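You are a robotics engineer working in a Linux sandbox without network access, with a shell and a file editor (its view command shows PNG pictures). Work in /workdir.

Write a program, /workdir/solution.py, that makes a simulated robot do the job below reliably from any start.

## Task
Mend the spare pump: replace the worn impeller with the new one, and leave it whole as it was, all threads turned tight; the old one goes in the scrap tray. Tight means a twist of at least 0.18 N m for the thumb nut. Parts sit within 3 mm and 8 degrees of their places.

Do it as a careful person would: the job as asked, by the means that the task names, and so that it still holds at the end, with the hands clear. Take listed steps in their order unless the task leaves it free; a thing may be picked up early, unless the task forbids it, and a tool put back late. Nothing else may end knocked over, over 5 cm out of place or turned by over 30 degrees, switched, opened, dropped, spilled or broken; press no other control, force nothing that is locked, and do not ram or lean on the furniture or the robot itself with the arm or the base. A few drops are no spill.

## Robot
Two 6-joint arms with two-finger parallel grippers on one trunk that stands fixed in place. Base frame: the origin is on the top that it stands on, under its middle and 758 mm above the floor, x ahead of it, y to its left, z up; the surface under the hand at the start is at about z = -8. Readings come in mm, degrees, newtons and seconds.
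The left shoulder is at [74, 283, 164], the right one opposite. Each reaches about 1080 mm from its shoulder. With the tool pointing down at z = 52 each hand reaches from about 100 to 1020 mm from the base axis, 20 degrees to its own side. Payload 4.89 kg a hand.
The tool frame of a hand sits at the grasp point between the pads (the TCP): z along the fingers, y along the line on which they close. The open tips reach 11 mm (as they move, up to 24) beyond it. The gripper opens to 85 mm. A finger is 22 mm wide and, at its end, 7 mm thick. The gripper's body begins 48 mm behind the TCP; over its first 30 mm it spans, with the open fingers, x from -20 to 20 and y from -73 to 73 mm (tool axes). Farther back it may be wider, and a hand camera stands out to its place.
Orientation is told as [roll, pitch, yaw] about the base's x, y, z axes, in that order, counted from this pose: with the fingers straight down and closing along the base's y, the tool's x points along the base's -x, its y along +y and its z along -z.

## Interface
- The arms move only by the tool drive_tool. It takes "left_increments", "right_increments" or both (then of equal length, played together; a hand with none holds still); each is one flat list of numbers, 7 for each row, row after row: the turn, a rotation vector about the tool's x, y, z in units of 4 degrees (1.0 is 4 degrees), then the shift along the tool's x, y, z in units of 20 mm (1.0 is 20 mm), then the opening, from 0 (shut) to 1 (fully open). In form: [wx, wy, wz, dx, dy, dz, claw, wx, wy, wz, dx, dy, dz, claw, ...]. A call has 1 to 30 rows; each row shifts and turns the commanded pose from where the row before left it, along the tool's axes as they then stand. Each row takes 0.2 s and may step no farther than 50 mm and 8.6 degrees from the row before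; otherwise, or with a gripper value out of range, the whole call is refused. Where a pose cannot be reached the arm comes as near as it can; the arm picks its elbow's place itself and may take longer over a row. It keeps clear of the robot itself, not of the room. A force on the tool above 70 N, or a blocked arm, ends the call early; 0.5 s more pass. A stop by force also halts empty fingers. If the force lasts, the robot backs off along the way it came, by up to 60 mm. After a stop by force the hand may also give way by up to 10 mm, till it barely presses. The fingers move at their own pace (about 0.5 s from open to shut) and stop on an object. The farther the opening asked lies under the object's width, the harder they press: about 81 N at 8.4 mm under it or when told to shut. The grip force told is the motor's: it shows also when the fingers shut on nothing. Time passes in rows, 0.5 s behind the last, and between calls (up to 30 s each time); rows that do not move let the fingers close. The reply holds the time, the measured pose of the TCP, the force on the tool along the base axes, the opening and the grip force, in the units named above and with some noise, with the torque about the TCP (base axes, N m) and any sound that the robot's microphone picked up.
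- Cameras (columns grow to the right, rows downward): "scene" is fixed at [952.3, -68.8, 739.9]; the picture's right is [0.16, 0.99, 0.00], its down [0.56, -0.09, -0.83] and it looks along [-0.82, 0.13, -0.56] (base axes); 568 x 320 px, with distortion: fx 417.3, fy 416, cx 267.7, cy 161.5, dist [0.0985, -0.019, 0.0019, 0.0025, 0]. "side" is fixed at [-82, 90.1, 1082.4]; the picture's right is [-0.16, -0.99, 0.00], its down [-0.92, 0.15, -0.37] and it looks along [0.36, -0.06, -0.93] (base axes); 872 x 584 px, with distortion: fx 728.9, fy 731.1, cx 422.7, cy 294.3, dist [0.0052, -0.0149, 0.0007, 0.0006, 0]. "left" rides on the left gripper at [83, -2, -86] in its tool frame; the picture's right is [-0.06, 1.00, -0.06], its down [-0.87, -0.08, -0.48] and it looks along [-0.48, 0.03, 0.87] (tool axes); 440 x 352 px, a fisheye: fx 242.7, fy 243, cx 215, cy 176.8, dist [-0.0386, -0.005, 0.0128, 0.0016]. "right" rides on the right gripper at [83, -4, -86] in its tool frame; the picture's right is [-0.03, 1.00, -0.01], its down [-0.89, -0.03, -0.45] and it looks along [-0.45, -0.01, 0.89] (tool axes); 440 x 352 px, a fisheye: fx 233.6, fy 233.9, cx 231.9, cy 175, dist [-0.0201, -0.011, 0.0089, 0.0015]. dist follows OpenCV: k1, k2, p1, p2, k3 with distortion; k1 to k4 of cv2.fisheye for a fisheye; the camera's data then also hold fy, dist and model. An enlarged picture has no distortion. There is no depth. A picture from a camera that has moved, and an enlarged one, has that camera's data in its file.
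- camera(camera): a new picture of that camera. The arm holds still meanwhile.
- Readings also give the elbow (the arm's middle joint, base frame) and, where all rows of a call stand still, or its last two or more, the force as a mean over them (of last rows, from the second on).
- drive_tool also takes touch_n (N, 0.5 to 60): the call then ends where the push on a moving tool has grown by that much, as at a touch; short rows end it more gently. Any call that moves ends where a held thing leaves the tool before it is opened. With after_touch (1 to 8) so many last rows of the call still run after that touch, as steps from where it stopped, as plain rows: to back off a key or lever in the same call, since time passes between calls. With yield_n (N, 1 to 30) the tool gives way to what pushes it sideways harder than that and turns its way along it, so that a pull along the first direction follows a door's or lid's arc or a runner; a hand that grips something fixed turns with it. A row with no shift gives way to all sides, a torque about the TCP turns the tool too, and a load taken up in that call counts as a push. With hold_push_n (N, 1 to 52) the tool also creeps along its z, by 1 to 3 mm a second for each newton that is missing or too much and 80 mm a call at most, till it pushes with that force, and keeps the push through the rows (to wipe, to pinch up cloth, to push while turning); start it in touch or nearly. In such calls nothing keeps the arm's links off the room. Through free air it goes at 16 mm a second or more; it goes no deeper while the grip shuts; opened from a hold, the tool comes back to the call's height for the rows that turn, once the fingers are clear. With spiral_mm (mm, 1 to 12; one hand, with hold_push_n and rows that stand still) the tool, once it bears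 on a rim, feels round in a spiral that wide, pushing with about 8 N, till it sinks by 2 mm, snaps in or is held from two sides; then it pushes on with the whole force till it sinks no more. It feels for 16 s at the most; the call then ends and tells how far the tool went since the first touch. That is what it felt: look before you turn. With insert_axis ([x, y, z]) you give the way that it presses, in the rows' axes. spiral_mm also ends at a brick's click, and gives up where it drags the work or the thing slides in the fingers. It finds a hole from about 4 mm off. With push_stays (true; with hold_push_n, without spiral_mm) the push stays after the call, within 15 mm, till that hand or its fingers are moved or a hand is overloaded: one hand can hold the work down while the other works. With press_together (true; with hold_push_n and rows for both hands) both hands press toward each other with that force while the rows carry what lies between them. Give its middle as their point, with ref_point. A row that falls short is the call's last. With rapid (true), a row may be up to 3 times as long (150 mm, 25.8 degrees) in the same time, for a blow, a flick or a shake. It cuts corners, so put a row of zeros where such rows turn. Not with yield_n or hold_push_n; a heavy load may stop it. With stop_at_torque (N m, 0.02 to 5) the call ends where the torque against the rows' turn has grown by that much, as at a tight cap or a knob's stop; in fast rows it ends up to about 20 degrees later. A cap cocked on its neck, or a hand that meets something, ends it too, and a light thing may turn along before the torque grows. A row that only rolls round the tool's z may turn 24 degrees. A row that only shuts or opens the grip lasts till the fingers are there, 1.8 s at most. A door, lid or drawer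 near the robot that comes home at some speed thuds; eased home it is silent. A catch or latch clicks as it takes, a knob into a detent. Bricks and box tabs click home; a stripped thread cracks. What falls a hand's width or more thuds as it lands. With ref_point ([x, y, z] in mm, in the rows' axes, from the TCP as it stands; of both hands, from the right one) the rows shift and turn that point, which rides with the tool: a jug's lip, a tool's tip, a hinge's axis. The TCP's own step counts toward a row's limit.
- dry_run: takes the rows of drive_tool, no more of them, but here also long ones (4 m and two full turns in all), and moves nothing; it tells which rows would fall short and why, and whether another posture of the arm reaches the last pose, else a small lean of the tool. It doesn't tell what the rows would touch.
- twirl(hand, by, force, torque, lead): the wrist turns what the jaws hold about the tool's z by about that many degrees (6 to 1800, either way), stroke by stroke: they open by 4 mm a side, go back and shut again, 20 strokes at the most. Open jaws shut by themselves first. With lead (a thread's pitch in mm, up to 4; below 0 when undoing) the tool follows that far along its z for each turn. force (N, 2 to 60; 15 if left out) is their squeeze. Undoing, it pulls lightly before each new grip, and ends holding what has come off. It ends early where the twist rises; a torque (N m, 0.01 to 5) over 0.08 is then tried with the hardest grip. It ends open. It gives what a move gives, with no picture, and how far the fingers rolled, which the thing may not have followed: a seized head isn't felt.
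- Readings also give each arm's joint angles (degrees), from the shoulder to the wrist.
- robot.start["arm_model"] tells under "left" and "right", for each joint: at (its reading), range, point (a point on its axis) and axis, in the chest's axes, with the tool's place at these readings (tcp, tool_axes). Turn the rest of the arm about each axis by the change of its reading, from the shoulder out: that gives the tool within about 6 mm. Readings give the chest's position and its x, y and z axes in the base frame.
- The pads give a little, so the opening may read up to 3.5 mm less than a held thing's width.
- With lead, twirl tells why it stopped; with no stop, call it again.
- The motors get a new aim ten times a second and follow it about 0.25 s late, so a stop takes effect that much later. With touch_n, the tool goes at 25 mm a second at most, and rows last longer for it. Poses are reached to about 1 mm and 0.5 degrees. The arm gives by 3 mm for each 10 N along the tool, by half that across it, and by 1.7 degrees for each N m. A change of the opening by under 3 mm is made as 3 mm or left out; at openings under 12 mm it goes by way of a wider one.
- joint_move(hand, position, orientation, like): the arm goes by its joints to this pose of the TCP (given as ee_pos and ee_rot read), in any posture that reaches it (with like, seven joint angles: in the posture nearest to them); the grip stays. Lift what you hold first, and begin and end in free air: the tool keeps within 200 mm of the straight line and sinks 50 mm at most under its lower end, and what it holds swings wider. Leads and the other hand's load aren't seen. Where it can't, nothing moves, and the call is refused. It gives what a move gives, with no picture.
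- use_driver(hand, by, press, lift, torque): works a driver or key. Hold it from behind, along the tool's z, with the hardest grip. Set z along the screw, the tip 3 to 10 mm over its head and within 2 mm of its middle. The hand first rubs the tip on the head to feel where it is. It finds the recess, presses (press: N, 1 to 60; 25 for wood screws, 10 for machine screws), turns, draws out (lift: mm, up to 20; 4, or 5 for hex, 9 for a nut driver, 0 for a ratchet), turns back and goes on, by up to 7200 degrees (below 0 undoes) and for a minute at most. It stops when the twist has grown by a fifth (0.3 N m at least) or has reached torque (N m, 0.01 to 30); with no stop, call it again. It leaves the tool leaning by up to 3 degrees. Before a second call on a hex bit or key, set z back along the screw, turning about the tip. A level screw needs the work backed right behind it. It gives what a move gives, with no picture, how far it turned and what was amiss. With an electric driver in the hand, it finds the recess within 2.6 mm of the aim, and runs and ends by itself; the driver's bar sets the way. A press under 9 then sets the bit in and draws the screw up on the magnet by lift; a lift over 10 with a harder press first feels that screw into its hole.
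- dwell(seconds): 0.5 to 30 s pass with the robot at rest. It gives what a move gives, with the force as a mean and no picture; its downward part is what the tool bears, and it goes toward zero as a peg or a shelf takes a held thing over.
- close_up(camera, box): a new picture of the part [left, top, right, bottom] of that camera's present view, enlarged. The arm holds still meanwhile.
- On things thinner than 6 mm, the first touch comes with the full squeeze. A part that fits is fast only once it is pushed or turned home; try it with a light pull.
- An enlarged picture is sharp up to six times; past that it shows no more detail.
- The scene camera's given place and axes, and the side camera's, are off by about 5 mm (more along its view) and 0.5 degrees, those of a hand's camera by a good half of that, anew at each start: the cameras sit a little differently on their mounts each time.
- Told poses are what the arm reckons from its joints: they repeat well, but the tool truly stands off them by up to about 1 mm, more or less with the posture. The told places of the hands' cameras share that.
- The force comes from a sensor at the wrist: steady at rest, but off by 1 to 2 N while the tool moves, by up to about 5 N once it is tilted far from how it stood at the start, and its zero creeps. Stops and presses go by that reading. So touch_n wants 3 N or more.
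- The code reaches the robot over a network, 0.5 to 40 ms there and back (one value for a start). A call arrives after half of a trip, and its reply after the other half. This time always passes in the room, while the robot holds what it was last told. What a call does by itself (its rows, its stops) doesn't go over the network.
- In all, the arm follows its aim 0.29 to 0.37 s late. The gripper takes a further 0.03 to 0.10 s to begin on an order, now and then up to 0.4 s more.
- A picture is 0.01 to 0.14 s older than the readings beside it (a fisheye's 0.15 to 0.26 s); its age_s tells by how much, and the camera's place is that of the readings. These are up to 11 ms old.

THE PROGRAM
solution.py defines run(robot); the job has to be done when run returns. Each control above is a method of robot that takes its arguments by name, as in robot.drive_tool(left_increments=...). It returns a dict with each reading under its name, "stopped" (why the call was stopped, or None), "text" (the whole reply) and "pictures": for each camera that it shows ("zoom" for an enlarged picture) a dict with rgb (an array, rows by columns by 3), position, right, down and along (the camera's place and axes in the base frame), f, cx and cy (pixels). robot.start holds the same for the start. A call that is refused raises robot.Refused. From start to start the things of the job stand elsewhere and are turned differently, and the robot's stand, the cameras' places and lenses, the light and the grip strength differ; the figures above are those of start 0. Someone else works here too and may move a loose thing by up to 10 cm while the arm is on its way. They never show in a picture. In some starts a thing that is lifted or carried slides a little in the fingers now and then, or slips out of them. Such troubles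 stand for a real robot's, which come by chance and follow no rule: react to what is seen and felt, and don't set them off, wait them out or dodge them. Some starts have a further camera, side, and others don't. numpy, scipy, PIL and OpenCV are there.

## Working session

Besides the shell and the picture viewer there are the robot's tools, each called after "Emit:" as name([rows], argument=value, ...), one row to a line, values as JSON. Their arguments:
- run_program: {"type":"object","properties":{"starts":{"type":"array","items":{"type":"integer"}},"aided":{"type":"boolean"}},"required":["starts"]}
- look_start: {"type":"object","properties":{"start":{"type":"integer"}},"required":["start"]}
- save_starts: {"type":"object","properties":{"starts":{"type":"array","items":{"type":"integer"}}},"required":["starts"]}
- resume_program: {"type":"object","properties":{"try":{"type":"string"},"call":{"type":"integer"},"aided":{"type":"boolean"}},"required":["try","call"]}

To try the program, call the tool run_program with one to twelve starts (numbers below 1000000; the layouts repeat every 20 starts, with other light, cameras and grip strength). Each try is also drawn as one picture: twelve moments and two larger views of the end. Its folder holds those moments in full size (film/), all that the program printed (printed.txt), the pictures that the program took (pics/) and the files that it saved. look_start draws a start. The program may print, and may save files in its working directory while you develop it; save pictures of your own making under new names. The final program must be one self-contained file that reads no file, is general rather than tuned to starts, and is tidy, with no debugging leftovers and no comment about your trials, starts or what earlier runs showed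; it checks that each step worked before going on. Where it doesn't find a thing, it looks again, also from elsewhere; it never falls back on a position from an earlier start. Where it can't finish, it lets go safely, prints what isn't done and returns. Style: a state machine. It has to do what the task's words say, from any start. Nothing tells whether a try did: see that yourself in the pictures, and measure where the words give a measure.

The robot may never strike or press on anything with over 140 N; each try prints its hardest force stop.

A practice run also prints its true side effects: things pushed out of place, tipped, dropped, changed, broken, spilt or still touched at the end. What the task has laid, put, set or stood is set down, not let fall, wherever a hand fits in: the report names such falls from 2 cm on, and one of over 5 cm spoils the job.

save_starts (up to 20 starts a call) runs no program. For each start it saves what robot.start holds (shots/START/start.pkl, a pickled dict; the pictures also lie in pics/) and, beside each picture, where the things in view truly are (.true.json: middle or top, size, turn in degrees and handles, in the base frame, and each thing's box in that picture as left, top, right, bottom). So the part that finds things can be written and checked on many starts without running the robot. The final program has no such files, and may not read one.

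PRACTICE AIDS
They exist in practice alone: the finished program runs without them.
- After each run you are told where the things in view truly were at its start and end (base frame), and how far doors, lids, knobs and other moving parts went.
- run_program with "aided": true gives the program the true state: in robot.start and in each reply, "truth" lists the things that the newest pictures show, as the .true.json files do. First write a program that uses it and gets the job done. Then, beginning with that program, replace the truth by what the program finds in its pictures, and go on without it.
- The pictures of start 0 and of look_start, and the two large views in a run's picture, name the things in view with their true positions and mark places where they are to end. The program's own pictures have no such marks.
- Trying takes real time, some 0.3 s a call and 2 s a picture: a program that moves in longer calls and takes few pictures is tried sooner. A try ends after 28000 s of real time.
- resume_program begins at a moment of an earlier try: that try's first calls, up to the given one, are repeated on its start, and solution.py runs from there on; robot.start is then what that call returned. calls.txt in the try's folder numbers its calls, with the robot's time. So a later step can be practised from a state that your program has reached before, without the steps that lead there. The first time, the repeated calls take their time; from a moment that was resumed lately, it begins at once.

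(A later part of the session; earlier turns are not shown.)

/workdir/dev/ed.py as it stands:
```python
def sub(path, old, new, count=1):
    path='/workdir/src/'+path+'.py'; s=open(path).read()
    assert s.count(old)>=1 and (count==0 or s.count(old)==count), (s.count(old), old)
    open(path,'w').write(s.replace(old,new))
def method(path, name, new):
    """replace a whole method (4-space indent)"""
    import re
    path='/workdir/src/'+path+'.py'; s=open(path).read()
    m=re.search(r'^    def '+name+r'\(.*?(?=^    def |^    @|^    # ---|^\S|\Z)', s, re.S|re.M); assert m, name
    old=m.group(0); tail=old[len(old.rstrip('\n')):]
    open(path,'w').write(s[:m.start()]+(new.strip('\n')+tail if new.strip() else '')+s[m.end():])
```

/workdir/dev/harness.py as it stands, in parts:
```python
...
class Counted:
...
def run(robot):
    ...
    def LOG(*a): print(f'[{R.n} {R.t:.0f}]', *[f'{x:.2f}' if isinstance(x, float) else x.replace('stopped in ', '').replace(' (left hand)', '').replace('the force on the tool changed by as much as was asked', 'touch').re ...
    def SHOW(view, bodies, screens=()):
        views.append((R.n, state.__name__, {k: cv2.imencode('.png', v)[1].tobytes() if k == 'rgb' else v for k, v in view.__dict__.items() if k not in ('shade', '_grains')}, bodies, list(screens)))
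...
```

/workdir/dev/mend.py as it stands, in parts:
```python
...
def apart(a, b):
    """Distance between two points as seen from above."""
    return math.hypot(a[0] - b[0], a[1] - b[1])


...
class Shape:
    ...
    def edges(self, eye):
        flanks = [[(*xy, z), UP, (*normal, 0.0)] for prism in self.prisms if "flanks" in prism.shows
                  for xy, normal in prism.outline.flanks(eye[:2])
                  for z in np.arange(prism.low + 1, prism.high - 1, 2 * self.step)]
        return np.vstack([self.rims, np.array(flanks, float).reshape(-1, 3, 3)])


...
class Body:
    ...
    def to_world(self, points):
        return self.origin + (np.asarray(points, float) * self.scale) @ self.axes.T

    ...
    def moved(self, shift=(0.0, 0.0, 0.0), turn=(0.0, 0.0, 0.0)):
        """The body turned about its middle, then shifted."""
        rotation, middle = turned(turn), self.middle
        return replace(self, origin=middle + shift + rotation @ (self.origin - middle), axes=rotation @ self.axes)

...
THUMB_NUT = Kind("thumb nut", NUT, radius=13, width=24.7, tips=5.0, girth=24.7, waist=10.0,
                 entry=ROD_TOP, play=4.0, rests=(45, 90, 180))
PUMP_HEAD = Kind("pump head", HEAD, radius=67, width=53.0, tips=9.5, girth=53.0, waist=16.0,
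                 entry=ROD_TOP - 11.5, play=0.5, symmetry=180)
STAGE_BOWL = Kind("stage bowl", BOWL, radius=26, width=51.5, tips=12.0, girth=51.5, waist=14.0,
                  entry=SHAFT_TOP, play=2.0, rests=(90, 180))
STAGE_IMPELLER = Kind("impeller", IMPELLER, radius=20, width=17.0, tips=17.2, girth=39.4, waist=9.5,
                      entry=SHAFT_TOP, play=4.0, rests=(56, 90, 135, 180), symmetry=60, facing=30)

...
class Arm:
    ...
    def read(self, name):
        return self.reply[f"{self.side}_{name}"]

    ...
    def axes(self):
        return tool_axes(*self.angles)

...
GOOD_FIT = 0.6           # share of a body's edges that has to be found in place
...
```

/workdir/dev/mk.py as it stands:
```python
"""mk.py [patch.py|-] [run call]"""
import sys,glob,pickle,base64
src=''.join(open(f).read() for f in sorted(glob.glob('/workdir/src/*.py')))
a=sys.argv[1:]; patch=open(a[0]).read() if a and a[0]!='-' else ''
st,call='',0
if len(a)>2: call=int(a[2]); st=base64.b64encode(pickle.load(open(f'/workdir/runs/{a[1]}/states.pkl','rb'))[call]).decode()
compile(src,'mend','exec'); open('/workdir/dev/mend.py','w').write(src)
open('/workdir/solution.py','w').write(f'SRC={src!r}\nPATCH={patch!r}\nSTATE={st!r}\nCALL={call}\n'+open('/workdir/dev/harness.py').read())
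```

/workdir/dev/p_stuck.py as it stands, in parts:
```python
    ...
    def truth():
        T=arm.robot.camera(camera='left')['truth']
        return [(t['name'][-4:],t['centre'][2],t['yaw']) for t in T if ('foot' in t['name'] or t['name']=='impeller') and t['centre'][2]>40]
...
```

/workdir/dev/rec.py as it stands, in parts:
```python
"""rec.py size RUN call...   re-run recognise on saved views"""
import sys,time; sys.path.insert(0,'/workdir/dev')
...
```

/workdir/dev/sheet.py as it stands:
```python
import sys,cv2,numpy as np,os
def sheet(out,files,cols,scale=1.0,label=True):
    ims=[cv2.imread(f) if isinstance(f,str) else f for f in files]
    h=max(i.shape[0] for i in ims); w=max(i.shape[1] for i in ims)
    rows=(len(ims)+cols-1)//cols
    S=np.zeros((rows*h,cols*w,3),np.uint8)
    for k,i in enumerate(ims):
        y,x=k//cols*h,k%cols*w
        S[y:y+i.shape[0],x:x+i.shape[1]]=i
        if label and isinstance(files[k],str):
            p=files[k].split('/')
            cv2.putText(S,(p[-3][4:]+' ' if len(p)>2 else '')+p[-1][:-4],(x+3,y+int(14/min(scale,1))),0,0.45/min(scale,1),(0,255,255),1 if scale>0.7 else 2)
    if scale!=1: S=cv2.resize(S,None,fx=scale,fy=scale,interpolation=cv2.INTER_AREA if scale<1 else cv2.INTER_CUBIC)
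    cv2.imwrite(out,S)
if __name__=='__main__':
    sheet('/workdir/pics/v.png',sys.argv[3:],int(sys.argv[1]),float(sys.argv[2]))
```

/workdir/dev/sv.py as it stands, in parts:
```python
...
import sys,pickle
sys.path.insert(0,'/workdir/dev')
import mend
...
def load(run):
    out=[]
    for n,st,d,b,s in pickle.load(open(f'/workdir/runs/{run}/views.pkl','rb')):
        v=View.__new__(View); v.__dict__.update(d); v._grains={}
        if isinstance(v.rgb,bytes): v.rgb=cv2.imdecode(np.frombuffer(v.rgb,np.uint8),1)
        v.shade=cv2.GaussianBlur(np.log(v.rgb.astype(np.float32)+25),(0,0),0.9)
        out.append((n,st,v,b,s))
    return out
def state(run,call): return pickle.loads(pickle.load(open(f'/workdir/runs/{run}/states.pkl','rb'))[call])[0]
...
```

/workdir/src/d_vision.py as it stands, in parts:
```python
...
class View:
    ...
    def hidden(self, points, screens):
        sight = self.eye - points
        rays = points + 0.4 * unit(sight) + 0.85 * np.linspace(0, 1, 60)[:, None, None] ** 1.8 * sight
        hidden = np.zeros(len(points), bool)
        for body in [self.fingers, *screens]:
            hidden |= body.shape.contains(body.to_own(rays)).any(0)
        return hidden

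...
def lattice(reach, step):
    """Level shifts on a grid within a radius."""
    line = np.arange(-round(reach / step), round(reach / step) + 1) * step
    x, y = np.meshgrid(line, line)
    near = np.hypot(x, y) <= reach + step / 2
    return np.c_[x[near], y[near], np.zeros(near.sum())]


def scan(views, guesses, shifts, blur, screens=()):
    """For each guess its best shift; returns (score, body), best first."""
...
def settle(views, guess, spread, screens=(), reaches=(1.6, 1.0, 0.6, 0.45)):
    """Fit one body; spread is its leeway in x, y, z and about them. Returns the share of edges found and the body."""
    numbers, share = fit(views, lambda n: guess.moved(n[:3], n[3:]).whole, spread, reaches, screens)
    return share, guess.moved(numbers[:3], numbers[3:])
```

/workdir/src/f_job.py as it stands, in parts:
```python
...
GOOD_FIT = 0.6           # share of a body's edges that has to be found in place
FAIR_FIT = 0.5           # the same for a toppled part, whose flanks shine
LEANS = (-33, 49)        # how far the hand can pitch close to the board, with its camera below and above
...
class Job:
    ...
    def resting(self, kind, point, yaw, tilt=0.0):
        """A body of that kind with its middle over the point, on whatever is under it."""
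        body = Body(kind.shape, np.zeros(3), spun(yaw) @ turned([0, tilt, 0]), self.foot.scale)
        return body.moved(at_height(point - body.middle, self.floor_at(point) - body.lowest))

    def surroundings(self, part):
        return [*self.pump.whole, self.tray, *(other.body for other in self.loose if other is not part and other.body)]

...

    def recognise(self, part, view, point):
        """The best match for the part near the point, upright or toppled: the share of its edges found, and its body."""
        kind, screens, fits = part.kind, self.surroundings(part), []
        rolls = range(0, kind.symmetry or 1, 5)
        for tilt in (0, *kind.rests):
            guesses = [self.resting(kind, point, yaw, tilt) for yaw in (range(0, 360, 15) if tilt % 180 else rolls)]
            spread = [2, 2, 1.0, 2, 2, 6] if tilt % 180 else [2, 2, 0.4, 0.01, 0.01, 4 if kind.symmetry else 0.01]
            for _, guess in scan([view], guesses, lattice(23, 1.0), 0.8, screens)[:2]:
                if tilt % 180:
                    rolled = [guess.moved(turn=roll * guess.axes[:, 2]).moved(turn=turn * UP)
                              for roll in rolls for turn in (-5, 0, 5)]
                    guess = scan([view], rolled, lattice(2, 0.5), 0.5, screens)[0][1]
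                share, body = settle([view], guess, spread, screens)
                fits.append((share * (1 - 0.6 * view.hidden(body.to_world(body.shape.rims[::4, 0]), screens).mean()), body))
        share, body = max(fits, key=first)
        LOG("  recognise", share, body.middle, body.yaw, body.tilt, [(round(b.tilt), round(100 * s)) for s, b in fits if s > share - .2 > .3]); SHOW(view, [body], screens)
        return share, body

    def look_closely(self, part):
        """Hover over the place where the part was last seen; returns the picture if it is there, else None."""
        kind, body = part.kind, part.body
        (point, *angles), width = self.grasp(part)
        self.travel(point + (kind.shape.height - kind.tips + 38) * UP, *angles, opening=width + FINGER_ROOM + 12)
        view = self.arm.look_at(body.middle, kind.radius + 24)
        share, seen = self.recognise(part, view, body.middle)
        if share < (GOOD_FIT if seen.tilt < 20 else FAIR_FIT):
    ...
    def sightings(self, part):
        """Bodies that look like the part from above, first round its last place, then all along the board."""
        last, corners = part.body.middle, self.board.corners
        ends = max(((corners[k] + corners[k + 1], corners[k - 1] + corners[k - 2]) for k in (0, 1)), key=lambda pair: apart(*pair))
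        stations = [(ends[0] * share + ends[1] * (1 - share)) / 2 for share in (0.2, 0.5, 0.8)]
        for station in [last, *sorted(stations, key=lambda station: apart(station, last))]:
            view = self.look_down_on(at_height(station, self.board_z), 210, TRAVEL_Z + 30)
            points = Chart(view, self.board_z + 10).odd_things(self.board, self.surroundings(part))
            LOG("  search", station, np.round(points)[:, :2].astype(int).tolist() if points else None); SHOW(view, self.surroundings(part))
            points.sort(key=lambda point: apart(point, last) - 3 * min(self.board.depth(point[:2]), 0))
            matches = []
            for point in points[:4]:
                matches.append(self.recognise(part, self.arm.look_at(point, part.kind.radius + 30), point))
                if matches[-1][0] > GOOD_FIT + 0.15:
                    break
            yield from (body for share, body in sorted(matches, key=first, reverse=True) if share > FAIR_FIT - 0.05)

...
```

View /workdir/pics/v.png

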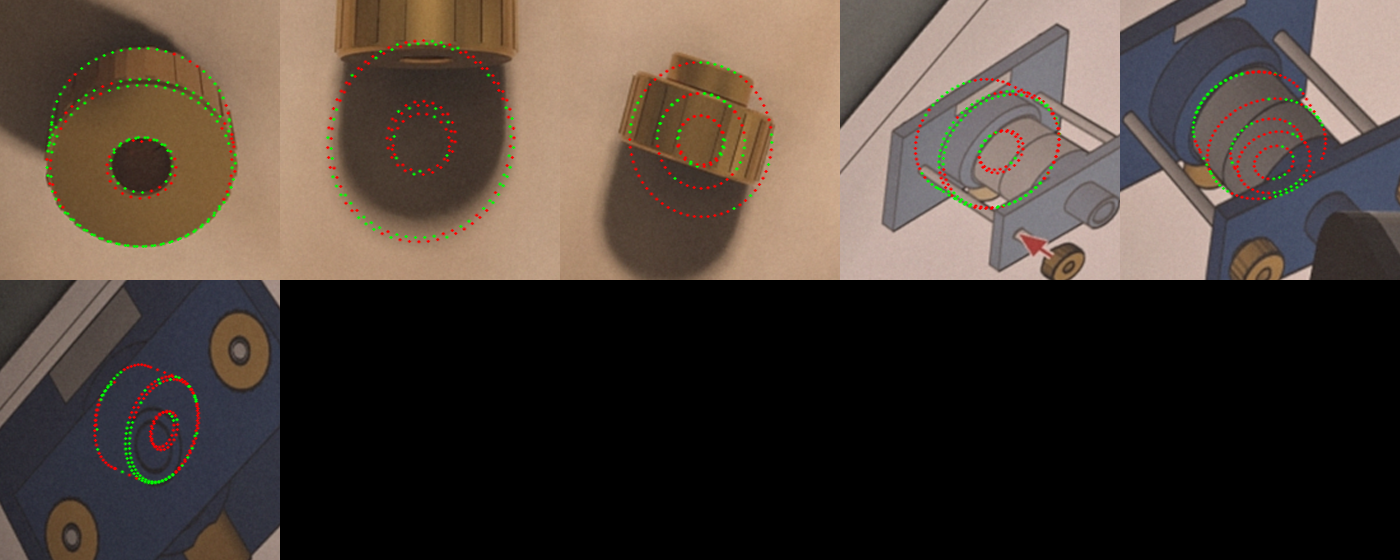

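```bash
cd /workdir && cat > /tmp/e.py <<'E'
import sys; sys.path.insert(0,'/workdir/dev')
from ed import *
sub('b_geometry','np.arange(prism.low + 1, prism.high - 1, 2 * self.step)]','np.linspace(prism.low + 1, prism.high - 1, 4 + int((prism.high - prism.low) / self.step / 2))]')
method('f_job','recognise','''
    def recognise(self, part, view, point):
        """The best match for the part near the point, upright or toppled: the share of its edges found, and its body."""
        kind, screens = part.kind, self.surroundings(part)
        rolls, shifts = range(0, kind.symmetry or 1, 5), lattice(23, 1.0)

        def match(guess, spread):
            share, body = settle([view], guess, spread, screens)
            return share * (1 - 0.6 * view.hidden(body.to_world(body.shape.rims[::4, 0]), screens).mean()), body

        matches = []
        for tilt in (0, *kind.rests):
            if tilt % 180 == 0:
                guesses = scan([view], [self.resting(kind, point, yaw, tilt) for yaw in rolls], shifts, 0.8, screens)
                matches += [match(guess, [2, 2, 0.4, 0.01, 0.01, 4 if kind.symmetry else 0.01]) for _, guess in guesses[:2]]
            elif max(map(first, matches)) < SURE_FIT:
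                guesses = scan([view], [self.resting(kind, point, yaw, tilt) for yaw in range(0, 360, 12)], shifts, 0.6)
                rough = [settle([view], guess, [2, 2, 0.1, 0.1, 0.1, 8], reaches=(1.6, 0.8)) for _, guess in guesses[:16]]
                for _, guess in sorted(rough, key=first, reverse=True)[:3]:
                    rolled = [guess.moved(turn=roll * guess.axes[:, 2]) for roll in rolls]
                    matches.append(match(scan([view], rolled, lattice(0, 1), 0.5)[0][1], [2, 2, 1, 2, 2, 6]))
        share, body = max(matches, key=first)
        LOG("  recognise", share, body.middle, body.yaw, body.tilt, sorted({(round(b.tilt / 5) * 5, round(100 * s)) for s, b in matches if s > share - .15 > .3 and abs(b.tilt - body.tilt) > 9})); SHOW(view, [body], screens)
        return share, body
''')
sub('c_parts','rests=(45, 90, 180)','rests=(180, 90, 45)')
sub('c_parts','rests=(90, 180)','rests=(180, 90)')
sub('c_parts','rests=(56, 90, 135, 180)','rests=(180, 90, 135, 56)')
sub('f_job','''FAIR_FIT = ''','''SURE_FIT = 0.72          # from this share on, no better match is looked for
FAIR_FIT = ''')
sub('f_job','> GOOD_FIT + 0.15:','> SURE_FIT:')
E
python3 /tmp/e.py; python3 dev/mk.py -; cat > dev/rt.py <<'E'
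"""rt.py RUN...  recogniser against the truth"""
import sys,time,collections; sys.path.insert(0,'/workdir/dev')
from sv import *
from multiprocessing import Pool
cv2.setNumThreads(1)
mend.LOG=lambda *a:None; mend.SHOW=lambda *a:None
def work(run):
    S=sorted(pickle.load(open(f'/workdir/runs/{run}/states.pkl','rb'))); T=pickle.load(open(f'/workdir/runs/{run}/truth.pkl','rb'))
    import re; N={int(x) for x in re.findall(r'\[(\d+) \d+\] +recognise',open(f'/workdir/runs/{run}/log.txt').read())}; out=[]; neg=0
    for n,st,v,b,s in load(run):
        if n not in N or len(b)!=1: continue
        j=state(run,max(k for k in S if k<n)); p=j.part
        for q in {*j.parts,*j.loose}: q.kind=[k for k in(THUMB_NUT,PUMP_HEAD,STAGE_BOWL,STAGE_IMPELLER) if k.name==q.kind.name][0]
        d=v.axes@np.r_[(v.size/2-v.centre)/v.focal,1]; pt=v.eye+d*(j.board_z+13-v.eye[2])/d[2]
        ts=[t for t in T[n] if p.kind.name in t['name'] and apart(t['centre'],pt)<24]
        if not ts:
            neg+=1
            if neg%3: continue
        t0=time.time(); sh,body=j.recognise(p,v,pt)
        ok=bool(ts) and abs(ts[0]['tilt']-body.tilt)<15 and apart(ts[0]['centre'],body.middle)<3.5
        out.append((run[-7:],n,p.kind.name[-4:],int(round(ts[0]['tilt']/45)*45) if ts else -1,sh,ok,time.time()-t0))
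    return out
if __name__=='__main__':
    G=collections.defaultdict(list); tm=[]
    for r in sum(Pool(2).map(work,sys.argv[1:]),[]): G[r[2:4]].append(r); tm.append(r[6])
    for k in sorted(G): print(k,' '.join(f"{r[4]*100:.0f}"+('' if (r[5] and r[4]>.55) or (k[1]<0 and r[4]<.47) else f"{'' if r[5] else 'X'}({r[0][-2:]}:{r[1]})") for r in sorted(G[k],key=lambda r:r[4])))
    print('max time',max(tm))
E
OMP_NUM_THREADS=1 timeout 570 python3 dev/rt.py 024_start1 024_start7 024_start8 024_start10
```

```text
(' nut', -1) 7 20 22 29 30 38 39 42 43
(' nut', 0) 56 73 77 79 80 80 80 82 87 88 89 89 91 91 94
(' nut', 90) 62 67 70 82 82 83 83 83 84 85 86 86 86 87 88 88 89 90
('bowl', -1) 20 21 25 27 28 30 31 31 33 40 48X(t8:300)
('bowl', 0) 90 90 90 91 93
('bowl', 90) 29X(t8:353) 57X(t8:331) 63X(t8:288) 64X(t8:310) 79 82 83 84 85 86 88 88 88 88 88 89 91
('ller', -1) 31 33 36 37 38 38
('ller', 0) 73 74 78 78 79 79 80 80 81 84 84 86 92 92 93 95
('ller', 90) 36(t8:41) 53(t8:48) 56 60 60 62 65 66 71 71 74 75 79
max time 8.842327356338501
```

```bash
cd /workdir && ls && ls src dev && wc -l src/*.py && cat src/a_head.py src/b_geometry.py src/c_parts.py
```

```text
dev
pics
runs
shots
show_truth.py
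solution.py
src
start0
dev:
base.py
e1.py
e2.py
e3.py
e4.py
e5.py
e6.py
ed.py
geo.pkl
harness.py
keep.txt
l.sh
lg.sh
mend.py
mk.py
p.sh
p_dry.py
p_few.py
p_flip.py
p_nut.py
p_pop.py
p_seat.py
p_stuck.py
p_torque.py
pumps.pkl
rec.py
rt.py
s1.py
s2.py
s3.py
s4.py
s5.py
s6.py
s7.py
s8.py
sheet.py
src_v1
src_v2
sv.py
tr.py
v0.py
v1.py
v2.py
vis.py

src:
a_head.py
b_geometry.py
c_parts.py
d_vision.py
d_vision2.py
e_arm.py
f_job.py
    9 src/a_head.py
  239 src/b_geometry.py
  116 src/c_parts.py
  177 src/d_vision.py
   70 src/d_vision2.py
  176 src/e_arm.py
  860 src/f_job.py
 1647 total
import itertools
import math
from dataclasses import dataclass, replace

import cv2
import numpy as np



# ---------------------------------------------------------------- geometry

UP = np.array([0.0, 0.0, 1.0])
TOOL_DOWN = np.diag([-1.0, 1.0, -1.0])


def first(items):
    return items[0]


def wrap(angle, period=360.0):
    return (angle + period / 2) % period - period / 2


def unit(v):
    return v / (np.linalg.norm(v, axis=-1, keepdims=True) + 1e-12)


def heading(angle):
    return np.array([math.cos(math.radians(angle)), math.sin(math.radians(angle)), 0.0])


def bearing(v):
    return math.degrees(math.atan2(v[1], v[0]))


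def apart(a, b):
    """Distance between two points as seen from above."""
    return math.hypot(a[0] - b[0], a[1] - b[1])


def at_height(point, z):
    return np.array([point[0], point[1], z], float)


def turned(vector):
    """Rotation matrix of a rotation vector in degrees."""
    return cv2.Rodrigues(np.radians(np.asarray(vector, float)))[0]


def spun(yaw):
    return turned([0.0, 0.0, yaw])


def tool_axes(yaw, pitch=0.0, roll=0.0):
    return spun(yaw) @ turned([0.0, pitch, 0.0]) @ turned([roll, 0.0, 0.0]) @ TOOL_DOWN


def tool_angles(axes, near_yaw):
    """Yaw, pitch and roll of tool axes, with the yaw that is nearest to the given one."""
    turn = axes @ TOOL_DOWN
    pitch, roll = np.degrees([-math.asin(turn[2, 0]), math.atan2(turn[2, 1], turn[2, 2])])
    return near_yaw + wrap(bearing(turn[:, 0]) - near_yaw), pitch, roll


def tip_reach(width):
    """How far the fingertips stand beyond the TCP at this opening."""
    return 23.8 - 57.15 * (1 - math.sqrt(1 - (width / 114.3 - 0.1) ** 2))


class Circle:
    def __init__(self, radius, x=0.0):
        self.radius, self.centre = radius, np.array([x, 0.0])

    def depth(self, xy):
        return self.radius - np.hypot(xy[..., 0] - self.centre[0], xy[..., 1])

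    def border(self, step):
        angle = np.linspace(0, 2 * np.pi, max(20, int(2 * np.pi * self.radius / step)), endpoint=False)
        normal = np.c_[np.cos(angle), np.sin(angle)]
        return self.centre + self.radius * normal, normal

    def flanks(self, eye):
        """The two points of the outline that bound it as seen from the eye, with their normals."""
        offset = eye - self.centre
        if np.linalg.norm(offset) < 1.5 * self.radius:
            return []
        swing = math.degrees(math.acos(self.radius / np.linalg.norm(offset)))
        normals = [heading(bearing(offset) + side * swing)[:2] for side in (-1, 1)]
        return [(self.centre + self.radius * n, n) for n in normals]


class Polygon:
    """Convex outline, corners counter-clockwise."""

    def __init__(self, corners):
        self.corners = np.array(corners, float)
        self.sides = np.roll(self.corners, -1, 0) - self.corners
        self.normals = unit(self.sides[:, ::-1] * [1, -1])
        self.offsets = (self.corners * self.normals).sum(1)

    def depth(self, xy):
        return (self.offsets - xy @ self.normals.T).min(-1)

    def border(self, step):
        points, normals = [], []
        for corner, side, normal in zip(self.corners, self.sides, self.normals):
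            count = max(8, int(np.linalg.norm(side) / step))
            points.append(corner + np.outer((np.arange(count) + 1) / (count + 1), side))
            normals.append(np.tile(normal, (count, 1)))
        return np.vstack(points), np.vstack(normals)

    def flanks(self, eye):
        return []


def rectangle(half_x, half_y, y=0.0):
    return Polygon([(-half_x, y - half_y), (half_x, y - half_y), (half_x, y + half_y), (-half_x, y + half_y)])


def hexagon(apothem):
    return Polygon([heading(60 * k)[:2] * apothem / math.cos(math.pi / 6) for k in range(6)])


@dataclass
class Prism:
    outline: object
    low: float
    high: float
    holes: tuple = ()
    shows: tuple = ("low", "high", "flanks")  # which of its edges are there to be seen


class Shape:
    """A union of upright prisms, with the edges that a camera can see on it."""

    def __init__(self, step, *prisms, ridges=()):
        self.step, self.prisms = step, prisms
        self.height = max(prism.high for prism in prisms)
        rims = [self._rim(outline, z) for prism in prisms for outline in (prism.outline, *prism.holes)
                for end, z in (("low", prism.low), ("high", prism.high)) if end in prism.shows]
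        rims += [np.stack([line, unit(np.gradient(line, axis=0)), np.tile(UP, (len(line), 1))], 1) for line in ridges]
        self.rims = np.vstack(rims + [np.zeros((0, 3, 3))])

    def contains(self, points):
        inside = np.zeros(points.shape[:-1], bool)
        for prism in self.prisms:
            level = (points[..., 2] > prism.low) & (points[..., 2] <= prism.high)
            xy = points[level][:, :2]
            solid = prism.outline.depth(xy) > 0
            for hole in prism.holes:
                solid &= hole.depth(xy) < 0
            inside[level] |= solid
        return inside

    def distance(self, points):
        z = points[..., 2]
        return np.min([np.hypot(np.minimum(prism.outline.depth(points[..., :2]), 0), np.clip(z, prism.low, prism.high) - z)
                       for prism in self.prisms], 0)

    def _rim(self, outline, z):
        """Rows of (point, tangent, direction into free air) where the outline at z is a real edge."""
        xy, normal = outline.border(self.step)
        point, normal = np.c_[xy, np.full(len(xy), z)], np.c_[normal, np.zeros(len(xy))]
        around = np.stack([a * normal + b * UP for a in (-1, 1) for b in (-1, 1)])
        free = ~self.contains(point + 0.05 * around)
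        outward = unit((around * free[..., None]).sum(0))
        return np.stack([point, np.cross(UP, normal), outward], 1)[free.sum(0) % 2 == 1]

    def edges(self, eye):
        flanks = [[(*xy, z), UP, (*normal, 0.0)] for prism in self.prisms if "flanks" in prism.shows
                  for xy, normal in prism.outline.flanks(eye[:2])
                  for z in np.linspace(prism.low + 1, prism.high - 1, 4 + int((prism.high - prism.low) / self.step / 2))]
        return np.vstack([self.rims, np.array(flanks, float).reshape(-1, 3, 3)])


@dataclass
class Body:
    """A shape at a place: the middle of its underside, its axes, and its size along them."""
    shape: Shape
    origin: np.ndarray
    axes: np.ndarray
    scale: np.ndarray
    riders: tuple = ()  # bodies that go with it, given from its origin along its axes

    @property
    def whole(self):
        return [self, *(rider.out_of(self.origin, self.axes) for rider in self.riders)]

    def to_world(self, points):
        return self.origin + (np.asarray(points, float) * self.scale) @ self.axes.T

    def to_own(self, points):
        return (points - self.origin) @ self.axes / self.scale

    def on_axis(self, z):
        return self.to_world([0.0, 0.0, z])

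    @property
    def top(self):
        return self.on_axis(self.shape.height)

    @property
    def middle(self):
        return self.on_axis(self.shape.height / 2)

    @property
    def lowest(self):
        return self.to_world(self.shape.rims[:, 0])[:, 2].min()

    @property
    def yaw(self):
        return bearing(self.axes[:, 0])

    @property
    def tilt(self):
        return math.degrees(math.acos(np.clip(self.axes[2, 2], -1, 1)))

    def moved(self, shift=(0.0, 0.0, 0.0), turn=(0.0, 0.0, 0.0)):
        """The body turned about its middle, then shifted."""
        rotation, middle = turned(turn), self.middle
        return replace(self, origin=middle + shift + rotation @ (self.origin - middle), axes=rotation @ self.axes)

    def out_of(self, origin, axes):
        """The body, given in that frame, in the frame's surroundings."""
        return replace(self, origin=origin + axes @ self.origin, axes=axes @ self.axes)

    def into(self, origin, axes):
        return self.out_of(-axes.T @ origin, axes.T)


def fingers_shape(width):
    half, reach = width / 2, tip_reach(width)
    prisms = [Prism(rectangle(22, 45), -90, -46, shows=())]
    for side in (-1, 1):
        prisms.append(Prism(rectangle(12, 8, side * (half + 7.4)), -22, reach + 1, shows=()))
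        prisms.append(Prism(rectangle(20, 19, side * (half + 18)), -60, reach - 37, shows=()))
    return Shape(1.0, *prisms)


def hand_balls(width):
    """Balls (x, y, z, radius) that fill the hand and its camera, in its own frame."""
    half, tip = width / 2, tip_reach(width) - 4
    finger = ((-6, half + 3, tip, 6), (6, half + 3, tip, 6), (0, half + 1, tip - 13, 11), (0, half + 7, -10, 15),
              (0, half + 16, -35, 24), (0, half / 10 + 46, -64, 24))
    fingers = [(x, side * y, z, radius) for x, y, z, radius in finger for side in (-1, 1)]
    return np.array([*fingers, (0, 0, -90, 42), (0, 0, -135, 42), (50, 0, -105, 25), (83, 0, -92, 30)], float)


# ---------------------------------------------------------------- the parts, at their usual size in mm

ROD_X = 47.9           # tie rods, either side of the shaft
BOWL_RADIUS = 25.75
ROD_TOP = 129.8
SHAFT_TOP = 105.4
STAGE_SEATS = (43.1, 70.05)
HEAD_SEAT = 97.0
NUT_SEAT = 117.9
PUMP_TOP = 141.0
TRAY_FLOOR = 4.0
BOARD_THICKNESS = 8.0
PITCH = 1.26           # of the tie rods' thread


def vane_edges():
    radii = np.arange(10.5, 18.6, 1.0)
    sides = (np.interp(radii, (10, 14, 19), angles) for angles in ((13, 30.5, 54), (4.5, 25, 48.7)))
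    return [np.array([r * heading(a + 60 * k) + 16 * UP for r, a in zip(radii, side)])
            for side in sides for k in range(6)]


FOOT = Shape(
    2.5,
    Prism(rectangle(69, 48.3), 0, 13.2, shows=("high",)),
    Prism(Circle(33), 13.2, 37.5, shows=("high", "flanks")),
    Prism(Circle(27.4), 37.5, 43.2, shows=("high",)),
    Prism(Circle(21.2), 43.2, 46.7, (Circle(16.4),), ("high",)),
    Prism(Circle(19.9), 46.7, 49, (Circle(16.4),), ("high",)),
    Prism(Circle(5.3), 43.2, 101, shows=()),
    Prism(hexagon(2.4), 101, SHAFT_TOP, shows=("high",)),
    *(Prism(Circle(3.6, x), 13.2, ROD_TOP - 1.5, shows=("flanks",)) for x in (-ROD_X, ROD_X)),
    *(Prism(Circle(2.6, x), ROD_TOP - 1.5, ROD_TOP, shows=("high",)) for x in (-ROD_X, ROD_X)))
IMPELLER = Shape(
    1.5,
    Prism(Circle(15), 0, 7, (hexagon(4.95),)),
    Prism(Circle(19.7), 7, 9.5, (hexagon(4.95),)),
    Prism(Circle(9), 9.5, 16, (hexagon(4.95),), ()),
    Prism(Circle(8.9), 16, 26.1, (hexagon(4.95),)),
    ridges=vane_edges())
BOWL = Shape(
    2.0,
    Prism(Circle(BOWL_RADIUS), 0, 23, (Circle(21.7),)),
    Prism(Circle(BOWL_RADIUS), 23, 25.7, (Circle(10.4),)),
    Prism(Circle(BOWL_RADIUS), 25.7, 26.9, (Circle(11.3),), ("high",)),
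    Prism(Circle(21.2), 26.9, 30.5, (Circle(16.4),), ("high",)),
    Prism(Circle(19.8), 30.5, 32.6, (Circle(16.4),), ("high",)))
HEAD = Shape(
    2.0,
    Prism(Circle(BOWL_RADIUS), 0, 11.5, (Circle(21.8),)),
    Prism(rectangle(61.5, 26.5), 11.5, 20.5, (Circle(4.5, -ROD_X), Circle(4.5, ROD_X))),
    Prism(Circle(11.8), 20.5, 44.0, (Circle(7.4),), ("high", "flanks")))
NUT = Shape(
    1.2,
    Prism(Circle(7.5), 0, 4.8, (Circle(4.05),)),
    Prism(Circle(12.35), 4.8, 15.3, (Circle(4.05),)),
    Prism(Circle(11.85), 15.3, 16.1, (Circle(4.5),), ("high",)))
TRAY = Shape(5.0, Prism(rectangle(50, 50), 0, 27, (rectangle(42, 42),), ()))


@dataclass
class Kind:
    """How one kind of part is handled."""
    name: str
    shape: Shape
    radius: float      # of the room that it needs
    width: float       # where the pads take it when it stands upright
    tips: float        # height of the fingertips above its underside then
    girth: float       # its width for a leaning hand, which takes it by the waist
    waist: float
    entry: float       # height on the pump at which its underside begins to thread on
    play: float        # how many degrees it may be twisted to and fro there
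    rests: tuple = ()  # tilts at which it can lie once it has toppled
    symmetry: int = 0  # the turn after which it looks and fits the same; 0 if it is round
    facing: int = 0    # the hand's yaw, from the part's, that lays the pads on its flats


THUMB_NUT = Kind("thumb nut", NUT, radius=13, width=24.7, tips=5.0, girth=24.7, waist=10.0,
                 entry=ROD_TOP, play=4.0, rests=(180, 90, 45))
PUMP_HEAD = Kind("pump head", HEAD, radius=67, width=53.0, tips=9.5, girth=53.0, waist=16.0,
                 entry=ROD_TOP - 11.5, play=0.5, symmetry=180)
STAGE_BOWL = Kind("stage bowl", BOWL, radius=26, width=51.5, tips=12.0, girth=51.5, waist=14.0,
                  entry=SHAFT_TOP, play=2.0, rests=(180, 90))
STAGE_IMPELLER = Kind("impeller", IMPELLER, radius=20, width=17.0, tips=17.2, girth=39.4, waist=9.5,
                      entry=SHAFT_TOP, play=4.0, rests=(180, 90, 135, 56), symmetry=60, facing=30)


@dataclass(eq=False)
class Part:
    kind: Kind
    seat: np.ndarray    # where it belongs, in the foot's own frame
    slack: float = 0.0  # how far above that it sits
    body: Body = None   # where it was last seen off the pump
    tint: float = None  # of an impeller
    tight: bool = False  # of a nut
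    setbacks: int = 0


def pump_parts():
    """The parts that stand on the foot, in the order of assembly."""
    stages = [Part(kind, seat * UP) for seat in STAGE_SEATS for kind in (STAGE_IMPELLER, STAGE_BOWL)]
    nuts = [Part(THUMB_NUT, np.array([x, 0.0, NUT_SEAT]), slack=1.0) for x in (-ROD_X, ROD_X)]
    return [*stages, Part(PUMP_HEAD, HEAD_SEAT * UP), *nuts]


def assembled(foot, parts):
    """The foot with those of the parts on it that can be seen."""
    shown = [part for part in parts if part.kind is not STAGE_IMPELLER or part in parts[-2:]]
    return replace(foot, riders=tuple(
        Body(part.kind.shape, part.seat * foot.scale + part.slack * UP, np.eye(3), foot.scale) for part in shown))


def sized(wide, tall):
    return np.array([wide, wide, tall], float)
```

```bash
cd /workdir && cat src/e_arm.py
```

```text
# ---------------------------------------------------------------- one arm

FULL_OPENING = 85.0
HAND_LENGTH = 242.0                   # from the wrist's middle to the TCP
WRIST_LINK = 100.0                    # from there to the joint before it
WRIST_NEAR, WRIST_FAR = 250.0, 850.0  # from the arm's base, as seen from above


class Trouble(Exception):
    """A step did not work out."""


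class Arm:
    """Moves one hand. A pose is the TCP and the angles (yaw, pitch, roll); yaw runs on with the wrist, unwrapped."""

    def __init__(self, robot, side):
        self.robot, self.side, self.reply = robot, side, robot.start
        self.sign = 1 if side == "left" else -1
        model = robot.start["arm_model"][side]
        self.base = np.add(model["point"][0], robot.start["chest position"])
        self.wrist_offset = abs(np.dot(np.subtract(model["point"][6], model["point"][0]), model["axis"][1]))
        self.wrist_range = model["range"][6][1] - 6
        self.opening = FULL_OPENING
        self.mount_error = np.zeros(6)
        self.first_view = self._view(robot.start["pictures"][side])

    def read(self, name):
        return self.reply[f"{self.side}_{name}"]

    @property
    def tcp(self):
        return np.array(self.read("ee_pos"), float)

    @property
    def angles(self):
        joints, (roll, pitch, yaw) = self.read("joint angles"), self.read("ee_rot")
        wound = self.sign * (joints[6] - joints[0])
        return np.array([wound + wrap(yaw - wound), pitch, roll])

    @property
    def yaw(self):
        return self.angles[0]

    @property
    def axes(self):
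        return tool_axes(*self.angles)

    @property
    def width(self):
        return self.read("width")

    @property
    def force(self):
        return np.array(self.reply.get(f"{self.side}_mean force", self.read("contact_force")), float)

    @property
    def twist(self):
        return self.read("torque")[2]

    def middle_yaw(self, point):
        """The yaw that has the wrist in the middle of its range with the tool straight down over the point."""
        swing = math.degrees(math.asin(min(1.0, self.wrist_offset / max(apart(point, self.base), 1.0))))
        return bearing(np.subtract(point[:2], self.base[:2])) + self.sign * swing

    def reaches(self, pose):
        axes = tool_axes(*pose[1:])
        wrist, lean = pose[0] - HAND_LENGTH * axes[:, 2], np.linalg.norm(axes[:2, 2])
        return (WRIST_NEAR < apart(wrist, self.base) < WRIST_FAR - 45 * lean
                and abs(pose[1] - self.middle_yaw(wrist)) < self.wrist_range - 8 - 20 * lean)

    def unwound(self, point, yaw, pitch=0.0):
        """The pose, with its yaw changed by whole turns to lie in the wrist's range."""
        middle = self.middle_yaw(point - HAND_LENGTH * tool_axes(yaw, pitch)[:, 2])
        return point, middle + wrap(yaw - middle), pitch

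    def balls(self, pose, width):
        """Balls (x, y, z, radius) that fill the hand at that pose, and the wrist if the hand leans."""
        axes, own = tool_axes(*pose[1:]), hand_balls(width)
        balls = np.c_[pose[0] + own[:, :3] @ axes.T, own[:, 3]]
        if axes[2, 2] < -0.99:
            return balls
        wrist = pose[0] - HAND_LENGTH * axes[:, 2]
        across = heading(self.middle_yaw(wrist) + 90)
        joint = wrist + WRIST_LINK * unit(np.cross(across, axes[:, 2]))
        return np.vstack([balls, [*(wrist + 55 * axes[:, 2]), 45], [*wrist, 55], [*joint, 55],
                          [*(joint + self.sign * self.wrist_offset * across), 55]])

    def rows(self, *legs, step=40.0, turn=8.0):
        """Rows for legs of (shift, change of the angles, opening or None), in base axes, from the present pose."""
        angles, rows = self.angles, []
        for shift, change, opening in legs:
            if opening is not None:
                self.opening = float(np.clip(opening, 0, FULL_OPENING))
            count = max(1, math.ceil(np.linalg.norm(shift) / step), math.ceil(np.linalg.norm(change) / turn))
            for _ in range(count):
                before, angles = tool_axes(*angles), angles + np.divide(change, count)
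                rotation = np.degrees(cv2.Rodrigues(before.T @ tool_axes(*angles))[0].ravel())
                rows.append([*(rotation / 4), *(before.T @ np.divide(shift, 20.0 * count)), self.opening / FULL_OPENING])
        return rows

    def still(self, count, opening=None):
        return self.rows(*[(np.zeros(3), np.zeros(3), opening)] * count)

    def shifting(self, shift, step=15.0):
        return self.rows((shift, np.zeros(3), None), step=step)

    def rolling(self, angle, pace=23.9, lead=0.0):
        """Rows that turn the wrist counter-clockwise as seen from above, rising by the lead with each turn."""
        count = max(1, math.ceil(abs(angle) / pace))
        return [[0, 0, -angle / count / 4, 0, 0, -angle / count / 360 * lead / 20, self.opening / FULL_OPENING]] * count

    def swaying(self, shift, angle, step):
        """Rows that shift the hand while the wrist twists to and fro by the angle."""
        count = math.ceil(np.linalg.norm(shift) / step / 4)
        return self.rows(*[(shift / count / 4, (side * angle, 0, 0), None) for side in (1, -1, -1, 1) * count])

    def _call(self, control, **arguments):
        try:
            return getattr(self.robot, control)(**arguments)
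        except self.robot.Refused as refusal:
            raise Trouble(f"the robot refused {control}: {refusal}") from refusal

    def drive(self, rows, **options):
        """Play the rows; returns why they were stopped, or None."""
        for first in range(0, len(rows), 28):
            flat = [round(float(number), 6) for row in rows[first:first + 28] for number in row]
            self.reply = self._call("drive_tool", **{f"{self.side}_increments": flat}, **options)
            if self.reply["stopped"]:
                break
        return self.reply["stopped"]

    def legs(self, poses, opening=None):
        point, angles, legs = self.tcp, self.angles, []
        for goal, *turn in poses:
            aim = np.array([*turn, 0.0, 0.0][:3], float)
            legs.append((goal - point, aim - angles, opening))
            point, angles = np.asarray(goal, float), aim
        return legs

    def move(self, *poses, opening=None, rest=0):
        """Go through free air by way of poses (point, yaw[, pitch[, roll]])."""
        rows = []
        for leg in self.legs(poses, opening):
            rows += self.still(1 if rows else 0) + self.rows(leg, step=40.0, turn=20.0)
        stopped = self.drive(rows + self.still(rest), rapid=True)
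        if stopped or np.linalg.norm(self.tcp - poses[-1][0]) > 8 or abs(self.yaw - poses[-1][1]) > 5:
            raise Trouble(f"the {self.side} hand did not get to {np.round(poses[-1][0])}: {stopped or 'it fell short'}")

    def feel_to(self, pose, touch, step=5.0, rest=0):
        """Go to the pose, but stop at a push of so many newtons; returns how far the hand stayed above it."""
        self.drive(self.rows(*self.legs([pose]), step=step, turn=2.0) + self.still(rest), touch_n=touch)
        return self.tcp[2] - pose[0][2]

    def shift(self, shift, step=5.0, rest=0, **options):
        """Shift the aim of the hand from where it is now, whatever the hand is touching."""
        return self.drive(self.shifting(shift, step) + self.still(rest), **options)

    def set_opening(self, opening, rest=0):
        self.drive(self.still(1 + rest, opening))

    def _view(self, picture):
        return View(picture, self.tcp, self.axes, self.width).mount(self.mount_error)

    def look(self):
        return self._view(self._call("camera", camera=self.side)["pictures"][self.side])

    def look_at(self, point, radius):
        """An enlarged picture of what lies within the radius of the point."""
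        lens = self.first_view
        point = lens.fingers.to_world((point - self.tcp) @ self.axes)
        half = min(max(radius * lens.pixels_per_mm(point), 30), lens.size.min() / 2 - 1)
        middle = np.clip(lens.project(point), half, lens.size - half)
        box = [int(number) for number in (*(middle - half), *(middle + half))]
        return self._view(self._call("close_up", camera=self.side, box=box)["pictures"]["zoom"])
```

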